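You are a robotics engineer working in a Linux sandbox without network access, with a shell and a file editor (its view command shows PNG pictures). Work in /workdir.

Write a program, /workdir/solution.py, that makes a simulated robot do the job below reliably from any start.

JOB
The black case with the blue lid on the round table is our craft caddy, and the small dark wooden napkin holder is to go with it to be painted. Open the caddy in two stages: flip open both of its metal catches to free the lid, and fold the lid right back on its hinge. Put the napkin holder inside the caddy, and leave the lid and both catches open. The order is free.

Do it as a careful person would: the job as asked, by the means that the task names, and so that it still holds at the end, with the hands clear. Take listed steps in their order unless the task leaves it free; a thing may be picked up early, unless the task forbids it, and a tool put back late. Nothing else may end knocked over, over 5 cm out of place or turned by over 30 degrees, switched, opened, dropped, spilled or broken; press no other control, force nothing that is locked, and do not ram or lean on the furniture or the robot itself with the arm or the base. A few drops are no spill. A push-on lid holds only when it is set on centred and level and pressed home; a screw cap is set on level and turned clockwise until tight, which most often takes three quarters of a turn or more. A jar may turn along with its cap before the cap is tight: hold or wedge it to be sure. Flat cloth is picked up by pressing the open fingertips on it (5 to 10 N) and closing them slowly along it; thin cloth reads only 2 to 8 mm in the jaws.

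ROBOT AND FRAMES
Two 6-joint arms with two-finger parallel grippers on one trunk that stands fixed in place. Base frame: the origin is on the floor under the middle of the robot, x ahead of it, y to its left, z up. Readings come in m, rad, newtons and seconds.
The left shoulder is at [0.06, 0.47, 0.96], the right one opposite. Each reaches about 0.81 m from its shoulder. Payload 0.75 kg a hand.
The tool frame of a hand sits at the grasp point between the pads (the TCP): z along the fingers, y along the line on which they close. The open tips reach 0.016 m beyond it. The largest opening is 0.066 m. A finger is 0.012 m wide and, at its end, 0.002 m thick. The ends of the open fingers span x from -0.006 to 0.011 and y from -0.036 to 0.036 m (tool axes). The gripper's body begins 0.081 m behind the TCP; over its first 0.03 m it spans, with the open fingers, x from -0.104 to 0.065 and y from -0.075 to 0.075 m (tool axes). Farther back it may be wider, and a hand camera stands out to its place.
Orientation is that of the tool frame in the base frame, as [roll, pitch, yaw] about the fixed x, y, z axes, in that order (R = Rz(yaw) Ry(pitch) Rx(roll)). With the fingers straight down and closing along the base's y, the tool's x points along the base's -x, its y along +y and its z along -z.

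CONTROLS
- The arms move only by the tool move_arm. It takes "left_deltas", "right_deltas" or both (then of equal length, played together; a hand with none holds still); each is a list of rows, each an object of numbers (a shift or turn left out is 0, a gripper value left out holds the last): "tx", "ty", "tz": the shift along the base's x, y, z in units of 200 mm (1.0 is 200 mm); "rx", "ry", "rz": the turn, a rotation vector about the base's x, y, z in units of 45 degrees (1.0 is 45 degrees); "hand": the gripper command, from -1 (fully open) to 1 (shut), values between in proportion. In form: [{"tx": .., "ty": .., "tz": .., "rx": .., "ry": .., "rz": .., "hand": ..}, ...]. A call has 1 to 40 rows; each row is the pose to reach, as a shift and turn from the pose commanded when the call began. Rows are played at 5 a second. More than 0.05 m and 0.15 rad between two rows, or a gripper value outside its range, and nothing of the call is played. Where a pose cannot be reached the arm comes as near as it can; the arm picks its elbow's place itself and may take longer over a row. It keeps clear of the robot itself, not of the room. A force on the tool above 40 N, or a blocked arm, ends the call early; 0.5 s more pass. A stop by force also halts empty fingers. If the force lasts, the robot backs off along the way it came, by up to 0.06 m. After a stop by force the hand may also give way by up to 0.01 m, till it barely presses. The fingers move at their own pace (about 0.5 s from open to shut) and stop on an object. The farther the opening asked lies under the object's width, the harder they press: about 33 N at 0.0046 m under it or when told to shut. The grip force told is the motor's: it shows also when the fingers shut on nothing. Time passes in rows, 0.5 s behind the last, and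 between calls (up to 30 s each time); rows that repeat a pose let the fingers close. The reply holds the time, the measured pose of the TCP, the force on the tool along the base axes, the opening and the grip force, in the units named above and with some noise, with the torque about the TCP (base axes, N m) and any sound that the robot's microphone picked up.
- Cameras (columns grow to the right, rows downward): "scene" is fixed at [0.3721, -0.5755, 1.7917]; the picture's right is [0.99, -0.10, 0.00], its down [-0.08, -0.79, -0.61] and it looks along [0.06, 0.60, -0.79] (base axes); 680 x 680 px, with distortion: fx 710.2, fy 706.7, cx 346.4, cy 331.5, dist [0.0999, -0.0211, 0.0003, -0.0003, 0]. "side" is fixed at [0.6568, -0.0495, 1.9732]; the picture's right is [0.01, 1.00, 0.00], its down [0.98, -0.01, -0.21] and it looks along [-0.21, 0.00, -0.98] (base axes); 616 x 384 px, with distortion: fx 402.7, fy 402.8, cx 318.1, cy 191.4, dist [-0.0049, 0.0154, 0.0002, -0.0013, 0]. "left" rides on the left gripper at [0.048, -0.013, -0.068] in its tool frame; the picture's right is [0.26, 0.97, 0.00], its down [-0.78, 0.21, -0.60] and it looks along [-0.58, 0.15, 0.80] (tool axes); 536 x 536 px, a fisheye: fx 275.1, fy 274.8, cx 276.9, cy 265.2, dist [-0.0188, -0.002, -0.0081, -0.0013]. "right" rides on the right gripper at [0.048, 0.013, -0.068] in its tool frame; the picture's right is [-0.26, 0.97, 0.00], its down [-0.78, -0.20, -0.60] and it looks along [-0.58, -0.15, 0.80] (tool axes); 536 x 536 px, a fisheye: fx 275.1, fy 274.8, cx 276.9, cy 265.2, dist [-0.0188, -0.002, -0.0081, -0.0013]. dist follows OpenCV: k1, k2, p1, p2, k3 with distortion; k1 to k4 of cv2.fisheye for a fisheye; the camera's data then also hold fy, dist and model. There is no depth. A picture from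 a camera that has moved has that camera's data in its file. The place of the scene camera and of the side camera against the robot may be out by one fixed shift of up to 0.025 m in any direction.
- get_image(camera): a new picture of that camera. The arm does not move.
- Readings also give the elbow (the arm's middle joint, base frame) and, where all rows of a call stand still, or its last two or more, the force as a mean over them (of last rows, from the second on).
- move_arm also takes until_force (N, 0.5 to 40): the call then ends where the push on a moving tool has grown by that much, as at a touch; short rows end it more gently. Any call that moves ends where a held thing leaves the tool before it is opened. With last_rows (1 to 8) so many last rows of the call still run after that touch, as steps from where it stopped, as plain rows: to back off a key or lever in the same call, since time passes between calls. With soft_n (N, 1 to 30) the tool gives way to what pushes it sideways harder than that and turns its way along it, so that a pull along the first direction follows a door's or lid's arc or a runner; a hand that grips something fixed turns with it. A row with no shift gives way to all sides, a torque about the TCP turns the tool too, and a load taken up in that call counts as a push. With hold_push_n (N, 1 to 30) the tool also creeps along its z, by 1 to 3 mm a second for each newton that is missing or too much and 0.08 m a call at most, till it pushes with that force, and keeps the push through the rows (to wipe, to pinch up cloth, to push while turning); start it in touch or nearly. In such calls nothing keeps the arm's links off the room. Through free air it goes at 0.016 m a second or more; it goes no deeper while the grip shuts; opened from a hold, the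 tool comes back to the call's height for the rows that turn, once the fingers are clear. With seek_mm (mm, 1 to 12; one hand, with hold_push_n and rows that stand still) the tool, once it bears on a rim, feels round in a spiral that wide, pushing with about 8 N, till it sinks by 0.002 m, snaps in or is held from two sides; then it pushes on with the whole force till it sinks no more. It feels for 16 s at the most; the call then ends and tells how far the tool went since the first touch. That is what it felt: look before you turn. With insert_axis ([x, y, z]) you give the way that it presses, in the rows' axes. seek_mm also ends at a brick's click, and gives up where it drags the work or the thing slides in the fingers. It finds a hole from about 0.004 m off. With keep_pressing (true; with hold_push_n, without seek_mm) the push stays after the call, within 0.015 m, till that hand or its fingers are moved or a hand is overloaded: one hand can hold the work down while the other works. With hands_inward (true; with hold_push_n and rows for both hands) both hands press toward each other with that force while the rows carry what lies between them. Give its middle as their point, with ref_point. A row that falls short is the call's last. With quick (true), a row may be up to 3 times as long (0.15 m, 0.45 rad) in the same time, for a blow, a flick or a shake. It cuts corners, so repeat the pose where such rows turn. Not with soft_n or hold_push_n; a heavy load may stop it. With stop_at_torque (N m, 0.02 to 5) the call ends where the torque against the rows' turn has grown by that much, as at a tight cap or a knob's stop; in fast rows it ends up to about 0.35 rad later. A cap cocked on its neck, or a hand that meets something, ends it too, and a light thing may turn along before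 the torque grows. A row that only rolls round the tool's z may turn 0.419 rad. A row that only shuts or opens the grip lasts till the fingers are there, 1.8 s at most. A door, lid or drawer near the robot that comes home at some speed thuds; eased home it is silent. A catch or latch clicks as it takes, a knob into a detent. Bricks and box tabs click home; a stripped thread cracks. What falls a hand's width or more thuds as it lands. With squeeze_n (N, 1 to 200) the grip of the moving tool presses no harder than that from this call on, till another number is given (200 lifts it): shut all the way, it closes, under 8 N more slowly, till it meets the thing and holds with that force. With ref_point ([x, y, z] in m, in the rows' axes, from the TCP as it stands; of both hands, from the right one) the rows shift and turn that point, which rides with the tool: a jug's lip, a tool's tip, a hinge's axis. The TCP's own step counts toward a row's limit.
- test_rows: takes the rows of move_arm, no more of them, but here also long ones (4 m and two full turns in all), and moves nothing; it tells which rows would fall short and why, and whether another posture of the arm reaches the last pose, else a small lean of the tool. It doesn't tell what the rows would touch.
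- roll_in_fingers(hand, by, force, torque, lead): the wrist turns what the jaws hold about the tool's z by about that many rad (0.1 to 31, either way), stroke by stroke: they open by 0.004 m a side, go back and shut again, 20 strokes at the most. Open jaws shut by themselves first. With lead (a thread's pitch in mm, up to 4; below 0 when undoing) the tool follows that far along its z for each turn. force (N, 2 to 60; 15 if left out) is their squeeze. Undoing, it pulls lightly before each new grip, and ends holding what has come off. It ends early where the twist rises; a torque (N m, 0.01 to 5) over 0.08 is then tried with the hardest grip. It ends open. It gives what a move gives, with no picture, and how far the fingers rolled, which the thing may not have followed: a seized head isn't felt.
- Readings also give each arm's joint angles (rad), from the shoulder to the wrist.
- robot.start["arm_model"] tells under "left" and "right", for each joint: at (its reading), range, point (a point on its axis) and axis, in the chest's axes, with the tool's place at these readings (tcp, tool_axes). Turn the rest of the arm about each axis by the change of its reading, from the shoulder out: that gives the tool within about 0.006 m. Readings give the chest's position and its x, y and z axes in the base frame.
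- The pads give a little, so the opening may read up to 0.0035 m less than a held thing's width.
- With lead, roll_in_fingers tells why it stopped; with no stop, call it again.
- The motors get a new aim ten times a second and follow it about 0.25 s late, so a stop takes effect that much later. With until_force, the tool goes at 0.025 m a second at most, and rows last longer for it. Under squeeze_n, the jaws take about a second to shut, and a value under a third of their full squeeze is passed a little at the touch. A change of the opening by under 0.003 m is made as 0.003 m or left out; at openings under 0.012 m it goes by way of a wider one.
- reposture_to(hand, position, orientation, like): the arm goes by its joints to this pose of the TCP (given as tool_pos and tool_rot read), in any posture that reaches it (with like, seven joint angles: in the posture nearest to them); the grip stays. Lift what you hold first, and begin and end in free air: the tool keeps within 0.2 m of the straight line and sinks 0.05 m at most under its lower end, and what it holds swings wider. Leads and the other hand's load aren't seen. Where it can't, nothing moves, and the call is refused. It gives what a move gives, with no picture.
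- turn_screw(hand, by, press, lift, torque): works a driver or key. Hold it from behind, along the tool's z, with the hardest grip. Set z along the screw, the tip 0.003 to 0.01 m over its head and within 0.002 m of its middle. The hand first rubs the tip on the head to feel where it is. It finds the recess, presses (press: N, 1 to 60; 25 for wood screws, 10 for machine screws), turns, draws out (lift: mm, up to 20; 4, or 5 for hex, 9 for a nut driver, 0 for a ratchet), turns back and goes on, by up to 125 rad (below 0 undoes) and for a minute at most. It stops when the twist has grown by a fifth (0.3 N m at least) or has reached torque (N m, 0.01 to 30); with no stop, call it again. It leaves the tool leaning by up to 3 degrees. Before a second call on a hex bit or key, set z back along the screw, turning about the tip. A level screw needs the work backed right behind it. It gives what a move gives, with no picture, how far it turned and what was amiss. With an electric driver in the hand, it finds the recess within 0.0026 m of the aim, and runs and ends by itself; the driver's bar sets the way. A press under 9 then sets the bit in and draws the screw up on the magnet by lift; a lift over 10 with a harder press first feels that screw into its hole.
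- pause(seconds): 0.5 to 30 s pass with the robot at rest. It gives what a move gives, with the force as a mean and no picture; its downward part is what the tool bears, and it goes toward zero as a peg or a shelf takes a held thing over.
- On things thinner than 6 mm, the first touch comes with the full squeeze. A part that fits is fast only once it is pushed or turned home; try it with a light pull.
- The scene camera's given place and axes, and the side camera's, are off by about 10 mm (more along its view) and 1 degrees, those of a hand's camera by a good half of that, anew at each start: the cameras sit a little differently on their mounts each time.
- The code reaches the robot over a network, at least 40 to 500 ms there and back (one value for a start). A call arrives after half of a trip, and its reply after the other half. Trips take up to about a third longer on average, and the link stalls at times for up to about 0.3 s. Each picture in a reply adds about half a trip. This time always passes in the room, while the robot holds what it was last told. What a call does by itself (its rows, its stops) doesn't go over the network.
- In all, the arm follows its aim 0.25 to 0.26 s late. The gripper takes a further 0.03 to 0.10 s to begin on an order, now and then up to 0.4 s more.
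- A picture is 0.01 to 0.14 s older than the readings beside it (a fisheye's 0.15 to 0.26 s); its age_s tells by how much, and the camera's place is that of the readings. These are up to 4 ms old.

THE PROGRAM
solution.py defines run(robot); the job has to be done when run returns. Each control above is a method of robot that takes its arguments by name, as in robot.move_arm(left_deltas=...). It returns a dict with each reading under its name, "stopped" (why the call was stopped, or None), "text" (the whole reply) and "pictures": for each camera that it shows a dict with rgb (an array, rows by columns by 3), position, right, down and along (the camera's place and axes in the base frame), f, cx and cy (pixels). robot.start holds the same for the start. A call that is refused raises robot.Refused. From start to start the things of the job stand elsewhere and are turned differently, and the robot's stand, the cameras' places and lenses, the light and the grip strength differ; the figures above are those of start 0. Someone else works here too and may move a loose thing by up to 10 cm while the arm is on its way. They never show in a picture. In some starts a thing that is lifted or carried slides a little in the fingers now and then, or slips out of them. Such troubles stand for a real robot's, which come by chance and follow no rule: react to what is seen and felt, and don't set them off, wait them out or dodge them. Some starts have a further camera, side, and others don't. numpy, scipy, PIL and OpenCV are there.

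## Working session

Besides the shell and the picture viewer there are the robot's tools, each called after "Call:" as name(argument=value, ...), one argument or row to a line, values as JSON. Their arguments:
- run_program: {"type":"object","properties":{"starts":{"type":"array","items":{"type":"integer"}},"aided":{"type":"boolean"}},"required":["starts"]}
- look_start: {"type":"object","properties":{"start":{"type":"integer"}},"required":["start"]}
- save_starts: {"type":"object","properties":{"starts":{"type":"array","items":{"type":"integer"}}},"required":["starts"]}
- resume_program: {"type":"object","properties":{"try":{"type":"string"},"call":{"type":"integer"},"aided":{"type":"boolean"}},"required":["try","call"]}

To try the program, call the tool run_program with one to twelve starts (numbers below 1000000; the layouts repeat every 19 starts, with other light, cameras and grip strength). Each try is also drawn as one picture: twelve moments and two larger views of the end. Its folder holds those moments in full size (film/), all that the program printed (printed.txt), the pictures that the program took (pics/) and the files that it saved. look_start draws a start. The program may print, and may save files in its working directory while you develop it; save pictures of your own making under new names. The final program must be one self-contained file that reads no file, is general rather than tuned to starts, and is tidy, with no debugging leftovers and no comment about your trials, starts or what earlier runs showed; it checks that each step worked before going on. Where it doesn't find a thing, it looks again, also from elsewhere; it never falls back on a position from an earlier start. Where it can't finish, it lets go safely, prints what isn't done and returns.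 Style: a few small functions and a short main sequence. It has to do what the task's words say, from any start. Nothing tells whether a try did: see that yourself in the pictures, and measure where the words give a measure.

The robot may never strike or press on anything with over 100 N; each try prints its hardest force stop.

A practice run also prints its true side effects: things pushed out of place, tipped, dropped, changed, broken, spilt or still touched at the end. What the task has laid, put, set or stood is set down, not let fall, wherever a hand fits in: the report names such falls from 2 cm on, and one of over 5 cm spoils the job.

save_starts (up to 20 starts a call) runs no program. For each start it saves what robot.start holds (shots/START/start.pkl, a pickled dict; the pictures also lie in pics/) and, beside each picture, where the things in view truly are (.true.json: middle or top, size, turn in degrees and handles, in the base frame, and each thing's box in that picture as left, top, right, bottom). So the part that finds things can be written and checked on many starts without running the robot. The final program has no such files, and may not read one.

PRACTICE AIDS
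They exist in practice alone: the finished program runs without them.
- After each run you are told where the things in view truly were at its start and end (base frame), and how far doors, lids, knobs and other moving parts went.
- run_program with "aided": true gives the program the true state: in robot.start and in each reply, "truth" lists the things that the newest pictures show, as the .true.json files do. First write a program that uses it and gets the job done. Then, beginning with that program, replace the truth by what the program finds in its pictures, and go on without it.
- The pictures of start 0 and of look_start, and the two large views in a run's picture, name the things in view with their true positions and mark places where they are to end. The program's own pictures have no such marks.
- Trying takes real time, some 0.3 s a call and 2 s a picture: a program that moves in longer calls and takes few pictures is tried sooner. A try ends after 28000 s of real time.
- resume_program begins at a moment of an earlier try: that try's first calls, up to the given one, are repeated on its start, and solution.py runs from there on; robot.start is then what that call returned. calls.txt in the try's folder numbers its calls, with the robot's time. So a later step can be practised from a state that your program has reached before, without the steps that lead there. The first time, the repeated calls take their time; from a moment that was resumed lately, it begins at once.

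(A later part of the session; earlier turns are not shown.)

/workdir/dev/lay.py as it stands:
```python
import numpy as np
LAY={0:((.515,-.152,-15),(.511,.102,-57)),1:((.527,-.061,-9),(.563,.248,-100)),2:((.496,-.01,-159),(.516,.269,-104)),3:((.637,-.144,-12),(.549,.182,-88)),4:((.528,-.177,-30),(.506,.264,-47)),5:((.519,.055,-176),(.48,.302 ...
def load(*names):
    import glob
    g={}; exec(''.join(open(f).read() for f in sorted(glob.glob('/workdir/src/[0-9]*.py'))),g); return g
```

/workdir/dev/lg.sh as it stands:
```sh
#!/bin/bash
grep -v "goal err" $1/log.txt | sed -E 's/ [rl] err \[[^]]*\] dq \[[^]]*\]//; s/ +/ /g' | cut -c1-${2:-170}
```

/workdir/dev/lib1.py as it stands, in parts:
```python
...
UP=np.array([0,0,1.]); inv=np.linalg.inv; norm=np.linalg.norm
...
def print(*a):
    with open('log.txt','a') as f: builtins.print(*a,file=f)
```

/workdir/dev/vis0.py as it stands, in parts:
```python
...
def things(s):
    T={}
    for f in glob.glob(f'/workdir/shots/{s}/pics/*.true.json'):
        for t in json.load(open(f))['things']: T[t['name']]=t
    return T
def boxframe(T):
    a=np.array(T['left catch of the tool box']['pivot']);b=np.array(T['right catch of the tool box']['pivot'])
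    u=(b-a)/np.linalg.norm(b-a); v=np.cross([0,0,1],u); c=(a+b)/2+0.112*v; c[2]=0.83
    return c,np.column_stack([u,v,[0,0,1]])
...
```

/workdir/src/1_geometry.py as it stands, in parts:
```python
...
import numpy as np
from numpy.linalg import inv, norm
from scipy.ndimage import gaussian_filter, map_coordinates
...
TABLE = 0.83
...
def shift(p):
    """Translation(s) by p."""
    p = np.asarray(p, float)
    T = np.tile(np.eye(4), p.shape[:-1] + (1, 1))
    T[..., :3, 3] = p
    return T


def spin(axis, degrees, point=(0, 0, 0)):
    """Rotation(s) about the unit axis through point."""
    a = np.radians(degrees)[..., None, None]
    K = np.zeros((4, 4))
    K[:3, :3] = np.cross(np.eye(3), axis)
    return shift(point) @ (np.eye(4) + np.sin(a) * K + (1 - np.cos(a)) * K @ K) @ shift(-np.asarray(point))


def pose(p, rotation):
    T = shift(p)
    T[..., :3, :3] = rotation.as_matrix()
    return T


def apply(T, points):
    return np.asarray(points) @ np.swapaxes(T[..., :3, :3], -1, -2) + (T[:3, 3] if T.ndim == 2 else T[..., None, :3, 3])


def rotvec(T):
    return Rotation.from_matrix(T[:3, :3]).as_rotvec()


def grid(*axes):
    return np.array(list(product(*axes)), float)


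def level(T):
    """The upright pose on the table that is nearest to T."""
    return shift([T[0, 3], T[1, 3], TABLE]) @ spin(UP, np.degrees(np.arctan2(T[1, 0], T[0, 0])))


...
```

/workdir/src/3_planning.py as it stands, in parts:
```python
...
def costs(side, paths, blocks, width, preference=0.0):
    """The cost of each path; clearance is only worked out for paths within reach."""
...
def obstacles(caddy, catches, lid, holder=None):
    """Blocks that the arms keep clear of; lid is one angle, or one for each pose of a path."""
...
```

```bash
cd /workdir; for s in 0 4 8 9 15; do echo == $s; dev/lg.sh runs/012_start$s 140 | grep -E "^(press|drag|MOVED)" | cut -c1-100; done
```

```text
== 0
press F [0.9, 2.9, 18.1] w 0.0 25.9 d0.453 tip [-30.3 -39.6 175.4] -0.0 -0.0 -0.0[0.515, -0.152, 0.8
drag F [13.8, 8.8, 6.8] w 0.0 25.5 d0.410 tip [-60.3 -77.7 175.7] -0.0 -0.0 -0.0[0.513, -0.153, 0.89
MOVED 0.012 -1 -0.0022 0.0003 0.0
press F [0.0, 1.5, 26.4] w 0.0 25.3 d0.405 tip [-59.3 -75.4 175.6] -0.0 -0.0 -0.0[0.516, -0.151, 0.8
drag F [-15.4, -11.0, 7.4] w 0.0 25.8 d0.453 tip [-27.2 -37.6 175.8] -0.0 -0.0 -0.0[0.542, -0.134, 0
MOVED 0.024 1 0.0342 -0.0012 -1.0
press F [-3.7, -2.1, 17.1] w 0.0 25.9 d0.448 tip [-27.7 -38.2 175.7] -0.0 -0.0 -0.0[0.544, -0.133, 0
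drag F [14.1, 9.4, 9.0] w 0.0 25.6 d0.404 tip [-57.5 -74.8 175.3] -0.0 -0.0 -0.0[0.534, -0.14, 0.891
MOVED 0.024 -1 -0.01 0.0004 0.2
== 4
press F [1.1, -0.1, 25.7] w 0.0 26.1 d0.450 tip [-30.5 -38.5 185.2] -0.0 -0.0 -0.0[0.529, -0.176, 0.
drag F [12.8, 10.3, 15.0] w 0.0 26.2 d0.407 tip [-52.1 -81.8 185.7] -0.0 -0.0 -0.0[0.524, -0.18, 0.8
MOVED 0.012 -1 -0.005 -0.0003 -0.0
press F [0.9, 0.5, 37.3] w 0.0 25.5 d0.402 tip [-50.7 -80.9 185.2] -0.0 -0.0 -0.0[0.526, -0.178, 0.8
drag F [-19.0, -13.0, 15.3] w 0.0 25.9 d0.450 tip [-26.7 -38.2 185.1] -0.0 -0.0 -0.0[0.566, -0.154, 
MOVED 0.024 1 0.0488 -0.0012 0.6
press F [0.4, 2.9, 31.5] w 0.0 26.0 d0.447 tip [-29.4 -35.9 184.8] -0.0 -0.0 -0.0[0.569, -0.152, 0.8
drag F [12.1, 8.9, 1.7] w 0.0 25.9 d0.403 tip [-50.4 -85.2 156.1] -0.0 -0.0 -0.0[0.568, -0.153, 0.89
MOVED 0.024 -1 0.0025 -0.0003 0.1
== 8
press F [4.8, 3.7, 23.7] w 0.0 20.2 d0.605 tip [-27.4 -39.8 182.6] -0.0 -0.0 -0.0[0.646, -0.138, 0.8
drag F [25.8, 18.3, 19.2] w 0.0 19.8 d0.566 tip [ 7.6 -61.5 183.1] -0.0 -0.0 -0.0[0.615, -0.158, 0.8
MOVED 0.012 -1 -0.0312 0.0005 2.3
press F [11.0, 6.7, 19.3] w 0.0 20.9 d0.557 tip [ 12.5 -64.9 182.7] -0.0 -0.0 -0.0[0.615, -0.158, 0.
drag F [-27.7, -19.0, 6.3] w 0.0 20.0 d0.601 tip [-28.6 -40.6 182.7] 0.0 -0.0 -0.0[0.649, -0.136, 0.
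MOVED 0.024 1 0.0398 -0.0007 -3.7
press F [7.8, 4.6, 23.1] w 0.0 20.1 d0.602 tip [-26.6 -42.2 182.3] -0.0 -0.0 -0.0[0.653, -0.134, 0.8
drag F [24.6, 17.6, 21.9] w 0.0 20.5 d0.561 tip [ 6. -61.8 183.1] -0.0 -0.0 -0.0[0.623, -0.152, 0.89
MOVED 0.024 -1 -0.0304 0.001 1.9
== 9
press F [2.1, 2.1, 19.9] w 0.0 25.6 d0.474 tip [-31.5 -39.7 178.5] 0.0 0.0 -0.0[0.506, -0.287, 0.891
drag F [15.9, 7.8, 9.9] w 0.0 25.9 d0.430 tip [ 7.8 -10.9 178.3] -0.0 -0.0 -0.0[0.488, -0.296, 0.891
MOVED 0.012 -1 -0.0194 -0.002 0.3
press F [3.3, 1.2, 28.9] w 0.0 25.4 d0.425 tip [ 6.5 -11.3 178.2] -0.0 -0.0 -0.0[0.488, -0.296, 0.89
drag F [-19.9, -8.3, 9.4] w 0.0 26.4 d0.473 tip [-31.8 -41.9 178.5] 0.0 -0.0 -0.0[0.523, -0.281, 0.8
MOVED 0.024 1 0.0381 0.0009 -0.6
press F [2.8, -0.1, 25.7] w 0.0 25.8 d0.469 tip [-33.9 -40.9 178.1] 0.0 0.0 -0.0[0.525, -0.279, 0.89
drag F [16.4, 6.5, 10.2] w 0.0 25.2 d0.425 tip [ 4.5 -14.1 178.5] -0.0 -0.0 -0.0[0.494, -0.295, 0.89
MOVED 0.024 -1 -0.034 -0.0012 0.7
== 15
press F [2.3, 1.4, 20.3] w 0.0 26.1 d0.539 tip [-30. -40.7 185.7] -0.0 -0.0 -0.0[0.638, -0.226, 0.89
drag F [17.9, 8.9, 13.4] w 0.0 25.5 d0.493 tip [-11.8 -84.3 186. ] -0.0 -0.0 -0.0[0.628, -0.229, 0.8
MOVED 0.012 -1 -0.01 0.0017 1.3
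press F [2.8, 1.2, 31.0] w 0.0 26.3 d0.489 tip [-10.4 -83.2 185.6] -0.0 -0.0 -0.0[0.629, -0.228, 0.8
drag F [-22.1, -10.3, 10.3] w 0.0 25.6 d0.538 tip [-33.4 -40.2 185.7] -0.0 -0.0 -0.0[0.66, -0.215, 0
MOVED 0.024 1 0.0354 -0.0017 -6.7
press F [5.1, 2.6, 24.1] w 0.0 25.7 d0.535 tip [-30.4 -38. 185.7] -0.0 -0.0 -0.0[0.662, -0.214, 0.89
drag F [15.2, 7.8, 11.7] w 0.0 25.9 d0.490 tip [-14.9 -82.1 186.3] -0.0 -0.0 -0.0[0.644, -0.215, 0.8
MOVED 0.024 -1 -0.0154 0.0061 2.8
```

```bash
cd /workdir/dev; cat > p2.py <<'E'
from lay import *; globals().update(load()); import time
P=lambda t:shift([t[0],t[1],TABLE])@spin(UP,float(t[2]))
def grip(plate,lean,roll):
    return shift([-0.03*np.sin(np.radians(lean)),0.0218*plate,0.062])@spin(V,-float(lean))@DOWN@spin(UP,float(roll))
leans=range(-75,76,15)
op={u:95 for u in CATCHES}
spots=grid(np.linspace(-0.13,0.13,9),(-0.04,0,0.04),range(0,360,15))
H=shift(np.c_[spots[:,:2],np.full(len(spots),0.004)])@spin(UP,spots[:,2])
cor=np.abs(apply(H,grid((-.05,.05),(-.025,.025),[0]))).max(1); H=H[(cor[:,0]<0.17)&(cor[:,1]<0.075)]
f=lambda c:'  .' if c>=100 else f'{c:3.0f}'
print('lean',list(leans))
for s,(b,h) in LAY.items():
    c,h=P(b),P(h); t=time.time(); out=f'{s:2}'
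    for lid in (0.,105.):
        B=obstacles(c,op,lid); out+=f' pick{lid:.0f}'
        for L in (0,15,30,45,60,75):
            G=np.array([grip(p,sg*L,r) for p in(-1,1) for r in(0,180) for sg in(-1,1)])
            out+=f(costs('left',shift([[0,0,0.06],[0,0,0]])@(h@G)[:,None],B,0.036).min())
    for side in SHOULDER:
        out+=' place'+side[0]
        for L in (0,15,30,45,60):
            G=np.array([grip(p,L,r) for p in(-1,1) for r in(0,180)])
            paths=shift([[0,0,0.14],[0,0,0.07],[0,0,0]])@(c@H[:,None]@G).reshape(-1,1,4,4)
            out+=f(costs(side,paths,B,0.03).min())
    print(out,f'{time.time()-t:.1f}s')
E
python p2.py
```

```text
lean [-75, -60, -45, -30, -15, 0, 15, 30, 45, 60, 75]
 0 pick0  .  0  0  0  0  1 pick105  .  2  0  0  0  1 placel  .  .  .  .  . placer  0  0  0  0  0 0.5s
 1 pick0  0  0  0  0  0  0 pick105  0  0  0  0  0  0 placel  .  .  .  2  . placer  .  1  1  0  0 0.4s
 2 pick0  0  0  0  0  .  . pick105  0  0  0  0  .  . placel  .  .  2  .  . placer  2  1  0  0  0 0.4s
 3 pick0  1  0  0  0  0  0 pick105  1  0  0  0  0  0 placel  .  .  .  .  . placer  .  4  1  1  1 0.2s
 4 pick0  0  0  0  0  0  1 pick105  0  0  0  0  0  1 placel  .  .  .  .  . placer  1  0  0  0  0 0.5s
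 5 pick0  0  0  0  1  .  . pick105  0  0  0  1  .  . placel  .  1  0  0  0 placer  .  .  .  .  . 0.4s
 6 pick0  0  0  0  0  0  0 pick105  0  0  0  0  0  0 placel  .  .  .  .  . placer  .  .  2  .  . 0.2s
 7 pick0  .  2  1  0  .  . pick105  .  2  1  0  .  . placel  .  .  .  .  . placer  0  0  0  0  0 0.4s
 8 pick0  .  1  0  0  1  1 pick105  .  1  0  0  1  1 placel  .  .  .  .  . placer  .  3  1  0  1 0.2s
 9 pick0  0  0  0  0  0  0 pick105  0  0  0  0  0  0 placel  .  .  .  .  . placer  0  0  0  0  0 0.8s
10 pick0  0  0  0  0  0  1 pick105  0  0  0  0  0  1 placel  .  .  .  .  . placer  .  2  1  0  0 0.3s
11 pick0  0  0  0  0  0  1 pick105  0  0  0  0  0  1 placel  .  .  .  .  . placer  0  0  0  0  0 0.4s
12 pick0  0  0  0  0  0  . pick105  0  0  0  0  0  . placel  .  .  1  2  1 placer  .  1  0  0  0 0.4s
13 pick0  1  0  0  0  0  0 pick105  .  2  0  0  0  0 placel  .  2  0  0  1 placer  .  .  .  .  . 0.3s
14 pick0  0  0  0  0  0  0 pick105  .  .  .  .  .  . placel  .  .  1  0  . placer  .  .  .  .  . 0.5s
15 pick0  0  0  0  0  0  1 pick105  0  0  0  0  0  1 placel  .  .  .  .  . placer  .  .  2  .  2 0.2s
16 pick0  0  0  0  0  1  1 pick105  0  0  0  0  1  1 placel  .  .  .  .  . placer  0  0  0  0  0 0.7s
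17 pick0  0  0  0  0  .  . pick105  0  0  0  0  .  . placel  .  .  .  .  . placer  .  .  3  2  3 0.2s
18 pick0  0  0  0  0  0  0 pick105  0  0  0  0  0  0 placel  .  .  .  .  . placer  .  2  0  0  1 0.2s
```

```bash
cd /workdir/src; cat > 2_models.py <<'E'


# ---------------------------------------------------------------- shapes

BACKGROUND, DARK, METAL, BLUE, IGNORED = range(5)


class Solid:
    """A convex body of one kind of surface. It is looked at from the origin."""

    def __init__(self, points, kind):
        hull = ConvexHull(points)
        self.points, self.kind, self.faces = points, kind, hull.equations
        self.planes = np.unique(hull.equations.round(7), axis=0)
        self.edges = np.array([(i, j, *np.delete(hull.simplices[i], k)) for i, row in enumerate(hull.neighbors)
                               for k, j in enumerate(row) if i < j])

    def outline(self, gap):
        """Points gap (rad) apart on the silhouette, and its outward normals."""
        front = self.faces[:, 3] > 0
        edges = self.edges[front[self.edges[:, 0]] != front[self.edges[:, 1]]]
        a, b = self.points[edges[:, 2]], self.points[edges[:, 3]]
        normals = np.cross(a, b)
        size = norm(normals, axis=1)
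        normals *= (np.sign(-normals @ self.points.mean(0)) / size)[:, None]
        count = np.maximum(1, np.round(size / norm(a, axis=1) / norm(b, axis=1) / gap)).astype(int)
        i = np.repeat(np.arange(len(count)), count)
        t = (np.arange(len(i)) - (np.cumsum(count) - count)[i] + 0.5) / count[i]
        return a[i] + t[:, None] * (b - a)[i], normals[i]

    def depth(self, rays):
        slope = rays @ self.planes[:, :3].T + 1e-13
        t = -self.planes[:, 3] / slope
        near, far = np.where(slope < 0, t, 0).max(1), np.where(slope >= 0, t, np.inf).min(1)
        return np.where(near < far, near, np.inf)


def placed(T, solids, kind=None):
    moved = [copy.copy(s) for s in solids]
    for s in moved:
        s.points, s.faces, s.planes = apply(T, s.points), s.faces @ inv(T), s.planes @ inv(T)
        s.kind = s.kind if kind is None else kind
    return moved


def rounded(a, b, z, r=0.0135):
    return np.array([(i * (a - r + r * np.cos(t)), j * (b - r + r * np.sin(t)), z)
                     for i, j, t in grid((-1, 1), (-1, 1), np.linspace(0, np.pi / 2, 4))])


HINGE, PIVOT = np.array([0, 0.106, 0.124]), np.array([0, -0.112, 0.104])
FLOOR, RIM, LID_TOP, HOOK_EDGE = 0.004, 0.123, 0.179, -0.0846
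CATCHES, CATCH_OPEN, LID_OPEN = (-0.112, 0.112), 95.0, 105.0

BODY = [Solid(np.vstack([rounded(0.1933, 0.0971, 0), rounded(0.1995, 0.1037, RIM)]), DARK)] + [
    Solid(grid((u - 0.024, u + 0.024), (-0.111, -0.1), (0.092, 0.138)), IGNORED) for u in CATCHES]
LID = [Solid(np.vstack([rounded(0.2, 0.104, 0.124)] + [
           rounded(0.1836 + 0.0146 * np.cos(t), 0.0875 + 0.0146 * np.cos(t), 0.1645 + 0.0146 * np.sin(t))
           for t in np.linspace(0.1, np.pi / 2, 4)]), BLUE),
       Solid(grid((-0.034, 0.034), (-0.1102, -0.1), (0.127, 0.133)), BLUE),
       Solid(grid((-0.068, 0.068), (-0.0103, 0.0103), (0.188, 0.1946)), METAL)] + [
    Solid(np.vstack([grid([s * 0.068], (-0.0103, 0.0103), (0.188, 0.1946)),
                     grid((s * 0.076, s * 0.084), (-0.0103, 0.0103), [LID_TOP])]), METAL) for s in (-1, 1)]
CATCH = [Solid(grid((-0.0163, 0.0163), (-0.116, -0.112), (0.102, 0.1844)), METAL),
         Solid(grid((-0.0163, 0.0163), (-0.116, HOOK_EDGE), (0.1814, 0.1844)), METAL),
         Solid(grid((-0.0103, 0.0103), (-0.131, -0.116), (0.17, 0.176)), METAL)]
HOLDER = [Solid(grid((-0.05, 0.05), y, z), DARK) for y, z in
          [((-0.025, -0.0185), (0, 0.075)), ((0.0185, 0.025), (0, 0.075)), ((-0.025, 0.025), (0, 0.006))]]
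FINGER = [Solid(np.vstack([grid((-0.0006, 0.0093), (0, 0.002), [0.0153]),
                           grid((-0.0175, 0.02), (0.0044, 0.022), [-0.035])]), DARK),
          Solid(grid((-0.024, 0.03), (0.004, 0.04), (-0.085, -0.031)), IGNORED)]


def lid_turn(angle):
    return spin(U, -np.asarray(angle, float), HINGE)


def catch_turn(u, angle):
    return shift(u * U) @ spin(U, float(angle), PIVOT)


def caddy_shape(catches, lid):
    return BODY + placed(lid_turn(lid), LID) + [s for u, a in catches.items() for s in placed(catch_turn(u, a), CATCH)]


def finger_shape(width):
    one = placed(shift(width / 2 * V), FINGER)
    return one + placed(np.diag([1.0, -1, 1, 1]), one)


# ---------------------------------------------------------------- vision

class Picture:
    """A camera picture, the camera's pose, and solids (in the camera's frame) that hide part of the view."""

    def __init__(self, data):
        self.lens, self.cover = data, []
        self.pose = pose(data["position"], Rotation.from_matrix(np.column_stack([data[k] for k in ("right", "down", "along")])))
        rgb = np.asarray(data["rgb"], np.float32)
        self.channels = {"blue": rgb[..., 2] - rgb[..., 0], "dark": -60 * np.log(rgb[..., 0] + 12)}

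    def pixels(self, points):
        """Rows and columns of points given in the camera's frame."""
        lens, k = self.lens, self.lens["dist"]
        x, y, z = np.moveaxis(points, -1, 0)
        if lens["model"] == "fisheye":
            r = np.hypot(x, y) + 1e-12
            t = np.arctan2(r, z)
            s = t * np.polyval([*k[::-1], 1], np.minimum(t, 1.3)**2) / r
            a, b = x * s, y * s
        else:
            x, y = x / z, y / z
            r = np.minimum(x * x + y * y, 1.5)
            s = 1 + r * (k[0] + r * (k[1] + r * k[4]))
            a, b = x * s + 2 * k[2] * x * y + k[3] * (r + 2 * x * x), y * s + k[2] * (r + 2 * y * y) + 2 * k[3] * x * y
        return [lens["fy"] * b + lens["cy"], lens["f"] * a + lens["cx"]]

    def sample(self, channel, points, blur=0):
        return map_coordinates(gaussian_filter(self.channels[channel], blur), self.pixels(points), order=1, cval=np.nan)

    def see(self, channel, points, blur=0):
        return self.sample(channel, apply(inv(self.pose), points), blur)

    def cast(self, solids, rays):
        """Which solid each ray meets first (-1: none), and its kind."""
        solids = solids + self.cover
        depths = np.array([s.depth(rays) for s in solids])
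        first = np.where(np.isfinite(depths.min(0)), depths.argmin(0), -1)
        return first, np.array([s.kind for s in solids] + [BACKGROUND])[first]

    def edges(self, solids, gap):
        """Visible edge points, normals one pixel long, and the sign of the contrast across them."""
        f = self.lens["f"]
        lines = [s.outline(gap / f) for s in solids]
        points, normals = (np.vstack(part) for part in zip(*lines))
        owner = np.repeat(np.arange(len(lines)), [len(line[0]) for line in lines])
        normals *= norm(points, axis=1)[:, None] / f
        first, kinds = self.cast(solids, np.vstack([points + k * normals for k in (-2.5, -0.3, 0.3, 3)]))
        deep, inner, outer, beyond = kinds.reshape(4, -1)
        clear = (first.reshape(4, -1)[1] == owner) & (deep == inner) & (outer == beyond) & (inner != outer)
        plain = (np.maximum(inner, outer) == BLUE) | ((inner == DARK) & (outer == BACKGROUND))
        keep = clear & plain & np.isfinite(self.sample("blue", points))
        return points[keep], normals[keep], np.sign(inner - outer)[keep]

    def search(self, channel, shape, T, moves, width):
        """T after that one of the moves which lays the shape's edges on the most contrast."""
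        to_camera = inv(self.pose)
        points, normals, sign = self.edges(placed(to_camera @ T, shape), 10)
        inner, outer = (self.sample(channel, apply(to_camera @ moves @ self.pose, points + k * normals), width / 2)
                        for k in (-width, width))
        return moves[np.nan_to_num(np.clip(sign * (inner - outer), -40, 40)).sum(1).argmax()] @ T

    def offsets(self, channel, solids, reach):
        """Edge points, their normals, how many pixels off the picture has each edge, and whether it has one."""
        points, normals, sign = self.edges(solids, 4)
        across = self.sample(channel, points[:, None] + np.arange(-reach - 3, reach + 4)[:, None] * normals[:, None])
        step = np.nan_to_num(sliding_window_view(across * sign[:, None], 7, 1) @ [0.2, 0.4, 0.4, 0, -0.4, -0.4, -0.2])
        peak = (np.minimum(step, 60 + 0.2 * step) * (1 - 0.5 * np.linspace(-1, 1, 2 * reach + 1)**2)).argmax(1)
        j = np.clip(peak, 1, 2 * reach - 1)
        a, b, c = (step[np.arange(len(j)), j + k] for k in (-1, 0, 1))
        return points, normals, j - reach + np.clip((a - c) / (2 * np.minimum(a + c - 2 * b, -1e-6)), -1, 1), (b > 14) & (peak == j)

    def fit(self, channel, shape, T, slack, centre=None, reaches=(20, 14, 9, 6, 4, 3)):
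        """Lay the shape's edges on the picture's. slack: the likely turns and shifts, in the frame centre.

        Returns the pose, and the share of its visible edges that were found."""
        centre = T if centre is None else centre
        frame, prior, total = inv(centre) @ self.pose, np.diag(np.asarray(slack) ** -2.0), np.zeros(6)
        for reach in reaches:
            points, normals, off, found = self.offsets(channel, placed(inv(self.pose) @ T, shape), reach)
            n = normals @ frame[:3, :3].T / (normals**2).sum(1)[:, None]
            J, off, x = np.hstack([np.cross(apply(frame, points), n), n])[found], off[found], np.zeros(6)
            for spread in np.maximum(0.7, 0.7 * reach * 0.6 ** np.arange(8)):
                weight = 0.2 / spread**2 / (1 + ((off - J @ x) / spread)**2)**2
                x = np.linalg.solve(J.T @ (weight[:, None] * J) + prior, J.T @ (weight * off) - prior @ total)
            total += x
            T = centre @ pose(x[3:], Rotation.from_rotvec(x[:3])) @ inv(centre) @ T
        return T, (np.abs(off - J @ x) < 1.3).sum() / (len(points) + 12)

    def likeliest(self, T, shapes, points):
        """Index of the shape that best tells which of the points (in T's frame) look blue."""
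        T = inv(self.pose) @ T
        rays = apply(T, points)
        blue = self.sample("blue", rays)
        kinds = np.array([self.cast(placed(T, shape), rays)[1] for shape in shapes])
        vote = np.nan_to_num(np.clip(blue / np.nanpercentile(np.r_[blue, [60]], 90) - 0.45, -0.3, 0.3))
        return ((kinds == BLUE) @ vote).argmax()


ON_TABLE = (1e-4, 1e-4, 0.2, 0.05, 0.05, 1e-4)


def slides(reach, step, turns=(0,), centre=(0, 0, 0)):
    """Moves over the table."""
    g = grid(*[np.arange(-reach, reach + 1e-6, step)] * 2, turns)
    return shift(g * [1, 1, 0]) @ spin(UP, g[:, 2], centre)


def find_caddy(picture):
    """Pose and match of the shut caddy, from the largest blue oblong at the height of its lid."""
    cells = grid(np.arange(0.1, 1.1, 0.008), np.arange(-0.7, 0.7, 0.008), [TABLE + 0.17]).reshape(125, -1, 3)
    blue = np.nan_to_num(np.clip(picture.see("blue", cells) / 30 - 1, -1, 1)).astype(np.float32)
    around = grid(range(-32, 33), range(-32, 33), [0]) * 0.008
    guesses = []
    for yaw in range(0, 180, 5):
        inside = (np.abs(apply(spin(UP, -yaw), around)) < (0.2, 0.104, 1)).all(1)
        score = cv2.filter2D(blue, -1, (inside / inside.sum()).reshape(65, 65), borderType=cv2.BORDER_CONSTANT)
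        guesses.append((score.max(), yaw, cells.reshape(-1, 3)[score.argmax()]))
    _, yaw, middle = max(guesses, key=lambda g: g[0])
    shape, fits = caddy_shape(dict.fromkeys(CATCHES, 0), 0), []
    for T in level(shift(middle)) @ spin(UP, [yaw, yaw + 180]):
        T = picture.search("blue", shape, T, slides(0.04, 0.008, (-8, -4, 0, 4, 8), middle), 6)
        fits.append(picture.fit("blue", shape, T, (0.02, 0.02, 0.1, 0.03, 0.03, 0.02)))
    return max(fits, key=lambda f: f[1])


def find_holder(picture, caddy, slack):
    """Pose and match of the likeliest napkin holder: a dark shape with brighter table round it."""
    spots = grid(np.arange(0.3, 0.9, 0.008), np.arange(-0.6, 0.62, 0.008), [TABLE])
    spots = spots[(np.abs(apply(inv(caddy), spots)) > (0.21, 0.115, 1)).any(1)]
    table = np.nanpercentile(picture.see("dark", spots), 35)
    spots = spots[picture.see("dark", spots + 0.02 * UP, 1) > table + 30]
    poses = (shift(spots)[:, None] @ spin(UP, np.arange(0, 180, 15))).reshape(-1, 4, 4)
    inner = grid(np.linspace(-0.042, 0.042, 4), (-0.02, 0.02), (0.008, 0.038, 0.066))
    outer = np.vstack([grid(np.linspace(-0.05, 0.05, 4), (-0.036, 0.036), (0, 0.08)), grid((-0.061, 0.061), (-0.02, 0.02), (0, 0.08))])
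    inside, outside = (np.clip(np.nan_to_num(picture.see("dark", apply(poses, p), 1) - table, nan=30), 15, 55) for p in (inner, outer))
    score = 2 * inside.mean(1) - outside.mean(1)
    fits = [(None, 0)]
    while len(fits) < 7 and len(score):
        T = poses[score.argmax()]
        T, match = picture.fit("dark", HOLDER, T, slack, reaches=(8, 6, 4, 3))
        fits.append((T, match * np.mean(picture.see("dark", apply(T, inner)) > table + 30)))
        others = norm(poses[:, :3, 3] - poses[score.argmax(), :3, 3], axis=1) > 0.012
        poses, score = poses[others], score[others]
    return max(fits, key=lambda f: f[1])
E
sed -i 's/^from numpy.linalg import inv, norm/from numpy.lib.stride_tricks import sliding_window_view\nfrom numpy.linalg import inv, norm/' 1_geometry.py
cd ../dev; cat > v1.py <<'E'
from lay import *; globals().update(load()); import time,pickle,sys
from vis0 import things,boxframe
np.set_printoptions(precision=1,suppress=True,linewidth=200)
P=lambda t:shift([t[0],t[1],TABLE])@spin(UP,float(t[2]))
def d(A,B):
    return np.r_[(A-B)[:3,3]*1000,np.degrees(rotvec(A@inv(B)))]
for s in range(19):
    st=pickle.load(open(f'../shots/{s}/start.pkl','rb')); c,R=boxframe(things(s)); C=shift(c); C[:3,:3]=R; H=P(LAY[s][1]); t=time.time()
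    p=Picture(st['pictures']['scene']); T,m=find_caddy(p); e=d(T,C); t1=time.time()-t
    p.pose=C@inv(T)@p.pose; p.cover=placed(inv(p.pose)@C,caddy_shape(dict.fromkeys(CATCHES,0),0),IGNORED)
    h,mh=find_holder(p,C,(0.01,0.01,0.3,0.02,0.02,0.003)); eh=d(h,H); eh[5]=(np.degrees(np.arctan2(h[1,0],h[0,0]))-LAY[s][1][2]+90)%180-90
    print(s,f'{m:.2f}',e,f'| {mh:.2f}',eh[[0,1,2,5]],f'{t1:.1f} {time.time()-t-t1:.1f}s')
E
python v1.py
```

```text
0 0.95 [  1.5 -35.1  12.4  -0.6   0.   -1. ] | 0.73 [-0.6 -0.5 -0.5 -0.7] 0.2 0.1s
1 0.89 [ 10.2   3.8 -15.3   0.3   0.5  -0.7] | 0.83 [-1.2 -0.1 -0.8 -0.2] 0.2 0.2s
2 0.80 [27.9 -1.6 14.2  0.  -0.9 -0. ] | 0.84 [ 0.1 -0.2 -0.7 -0.5] 0.2 0.2s
3 0.93 [-4.1 -9.2 33.7  0.9  0.7 -0.3] | 0.82 [ 0.1  0.  -0.1  0.6] 0.2 0.2s
4 0.86 [ 0.8 19.3 10.6  0.8 -0.4 -0.2] | 0.67 [-0.7 -3.5 -0.1 -1.6] 0.2 0.2s
5 0.81 [-4.1 -6.6 10.4 -0.4  0.3  0.5] | 0.73 [ 0.4 -0.6 -0.2 -0.6] 0.2 0.2s
6 0.81 [-2.9 20.7 25.4  0.8  0.7 -0. ] | 0.75 [ 1.5 -1.  -0.2  3.1] 0.2 0.2s
7 0.84 [10.   9.6  0.3  0.2 -0.6 -0.8] | 0.80 [ 1.8 -1.  -0.1 -1.1] 0.2 0.2s
8 0.91 [  9.5 -22.   15.6  -0.2  -0.5  -0.5] | 0.86 [ 0.6 -0.2 -1.3 -0.6] 0.2 0.2s
9 0.78 [ 4.  26.7  7.4  0.5  0.  -1.4] | 0.79 [-1.1 -0.9 -0.7  0. ] 0.2 0.2s
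10 0.94 [ 8.4 -4.2 21.4 -0.2 -0.6  0.3] | 0.65 [ 0.4 -2.4 -0.2 -1. ] 0.2 0.2s
11 0.84 [27.   9.2 22.1 -0.1  0.7  1.7] | 0.84 [-0.5 -0.3 -1.4 -0.3] 0.2 0.2s
12 0.74 [16.6 24.5 14.   0.1  0.  -0.3] | 0.23 [-9.6 11.2  0.2 30.6] 0.2 0.2s
13 0.91 [33.4 -6.5 -6.5 -0.3 -1.  -0.6] | 0.46 [-96.4 258.8  -0.  -24.2] 0.2 0.1s
14 0.90 [ 6.7 11.6 16.4  0.4  0.2 -0.7] | 0.58 [ 0.1 -2.8 -0.4  0.8] 0.2 0.1s
15 0.91 [ 3.2 11.2  3.4  0.4  0.  -0.4] | 0.75 [-1.   0.2 -0.4 -0.6] 0.2 0.2s
16 0.75 [-11.1 -19.9  11.8   0.1   0.3   0.7] | 0.83 [ 0.9 -1.7 -0.3 -0.4] 0.2 0.1s
17 0.89 [-28.3  -7.7  36.2  -0.8   1.4  -0.8] | 0.84 [-0.  -0.2 -1.   0.2] 0.2 0.2s
18 0.00 [-288.1  667.1    0.     0.     0.   165.3] | 0.85 [ -62.4 -186.5    0.6   15.9] 0.2 0.2s
```

```bash
cd /workdir/dev; cat > v2.py <<'E'
from lay import *; globals().update(load()); import time,pickle,sys
from vis0 import things,boxframe
np.set_printoptions(precision=0,suppress=True,linewidth=200)
ims=[]
for s in range(19):
    st=pickle.load(open(f'../shots/{s}/start.pkl','rb')); c,R=boxframe(things(s)); C=shift(c); C[:3,:3]=R
    out=[]
    for cam in ('scene','right'):
        p=Picture(st['pictures'][cam]); b=p.see('blue',apply(C,grid(np.linspace(-.15,.15,20),np.linspace(-.06,.06,8),[.179]))); out.append(np.nanpercentile(np.r_[b,0],[15,50,85]))
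    print(s,*out)
    if s in(18,12,16,9):
        p=Picture(st['pictures']['scene']); cells = grid(np.arange(0.1, 1.1, 0.008), np.arange(-0.7, 0.7, 0.008), [TABLE + 0.17]).reshape(125, -1, 3)
        ims.append(cv2.resize(np.nan_to_num(p.see('blue',cells)+128).clip(0,255).astype(np.uint8),None,fx=2,fy=2))
cv2.imwrite('../view/a.png',np.hstack(ims))
E
python v2.py 2>&1 | grep -v Warn
```

```text
0 [29. 42. 53.] [ 3.  4. 13.]
1 [24. 32. 41.] [4. 5. 6.]
2 [38. 50. 54.] [0. 0. 0.]
3 [31. 43. 53.] [11. 20. 32.]
4 [28. 61. 79.] [ 7. 13. 28.]
5 [27. 47. 55.] [0. 0. 0.]
6 [39. 51. 64.] [10. 20. 43.]
7 [39. 58. 70.] [-1. 10. 51.]
8 [18. 44. 55.] [ 4.  7. 29.]
9 [52. 64. 86.] [10. 15. 65.]
10 [46. 57. 74.] [10. 13. 19.]
11 [23. 49. 56.] [ 9. 10. 18.]
12 [33. 40. 48.] [11. 12. 19.]
13 [44. 55. 64.] [ 7. 11. 15.]
14 [38. 67. 79.] [0. 0. 0.]
15 [35. 48. 55.] [ 7.  9. 26.]
16 [42. 56. 65.] [-3.  5. 20.]
17 [29. 50. 60.] [18. 66. 92.]
18 [12. 26. 34.] [ 4.  6. 41.]
```

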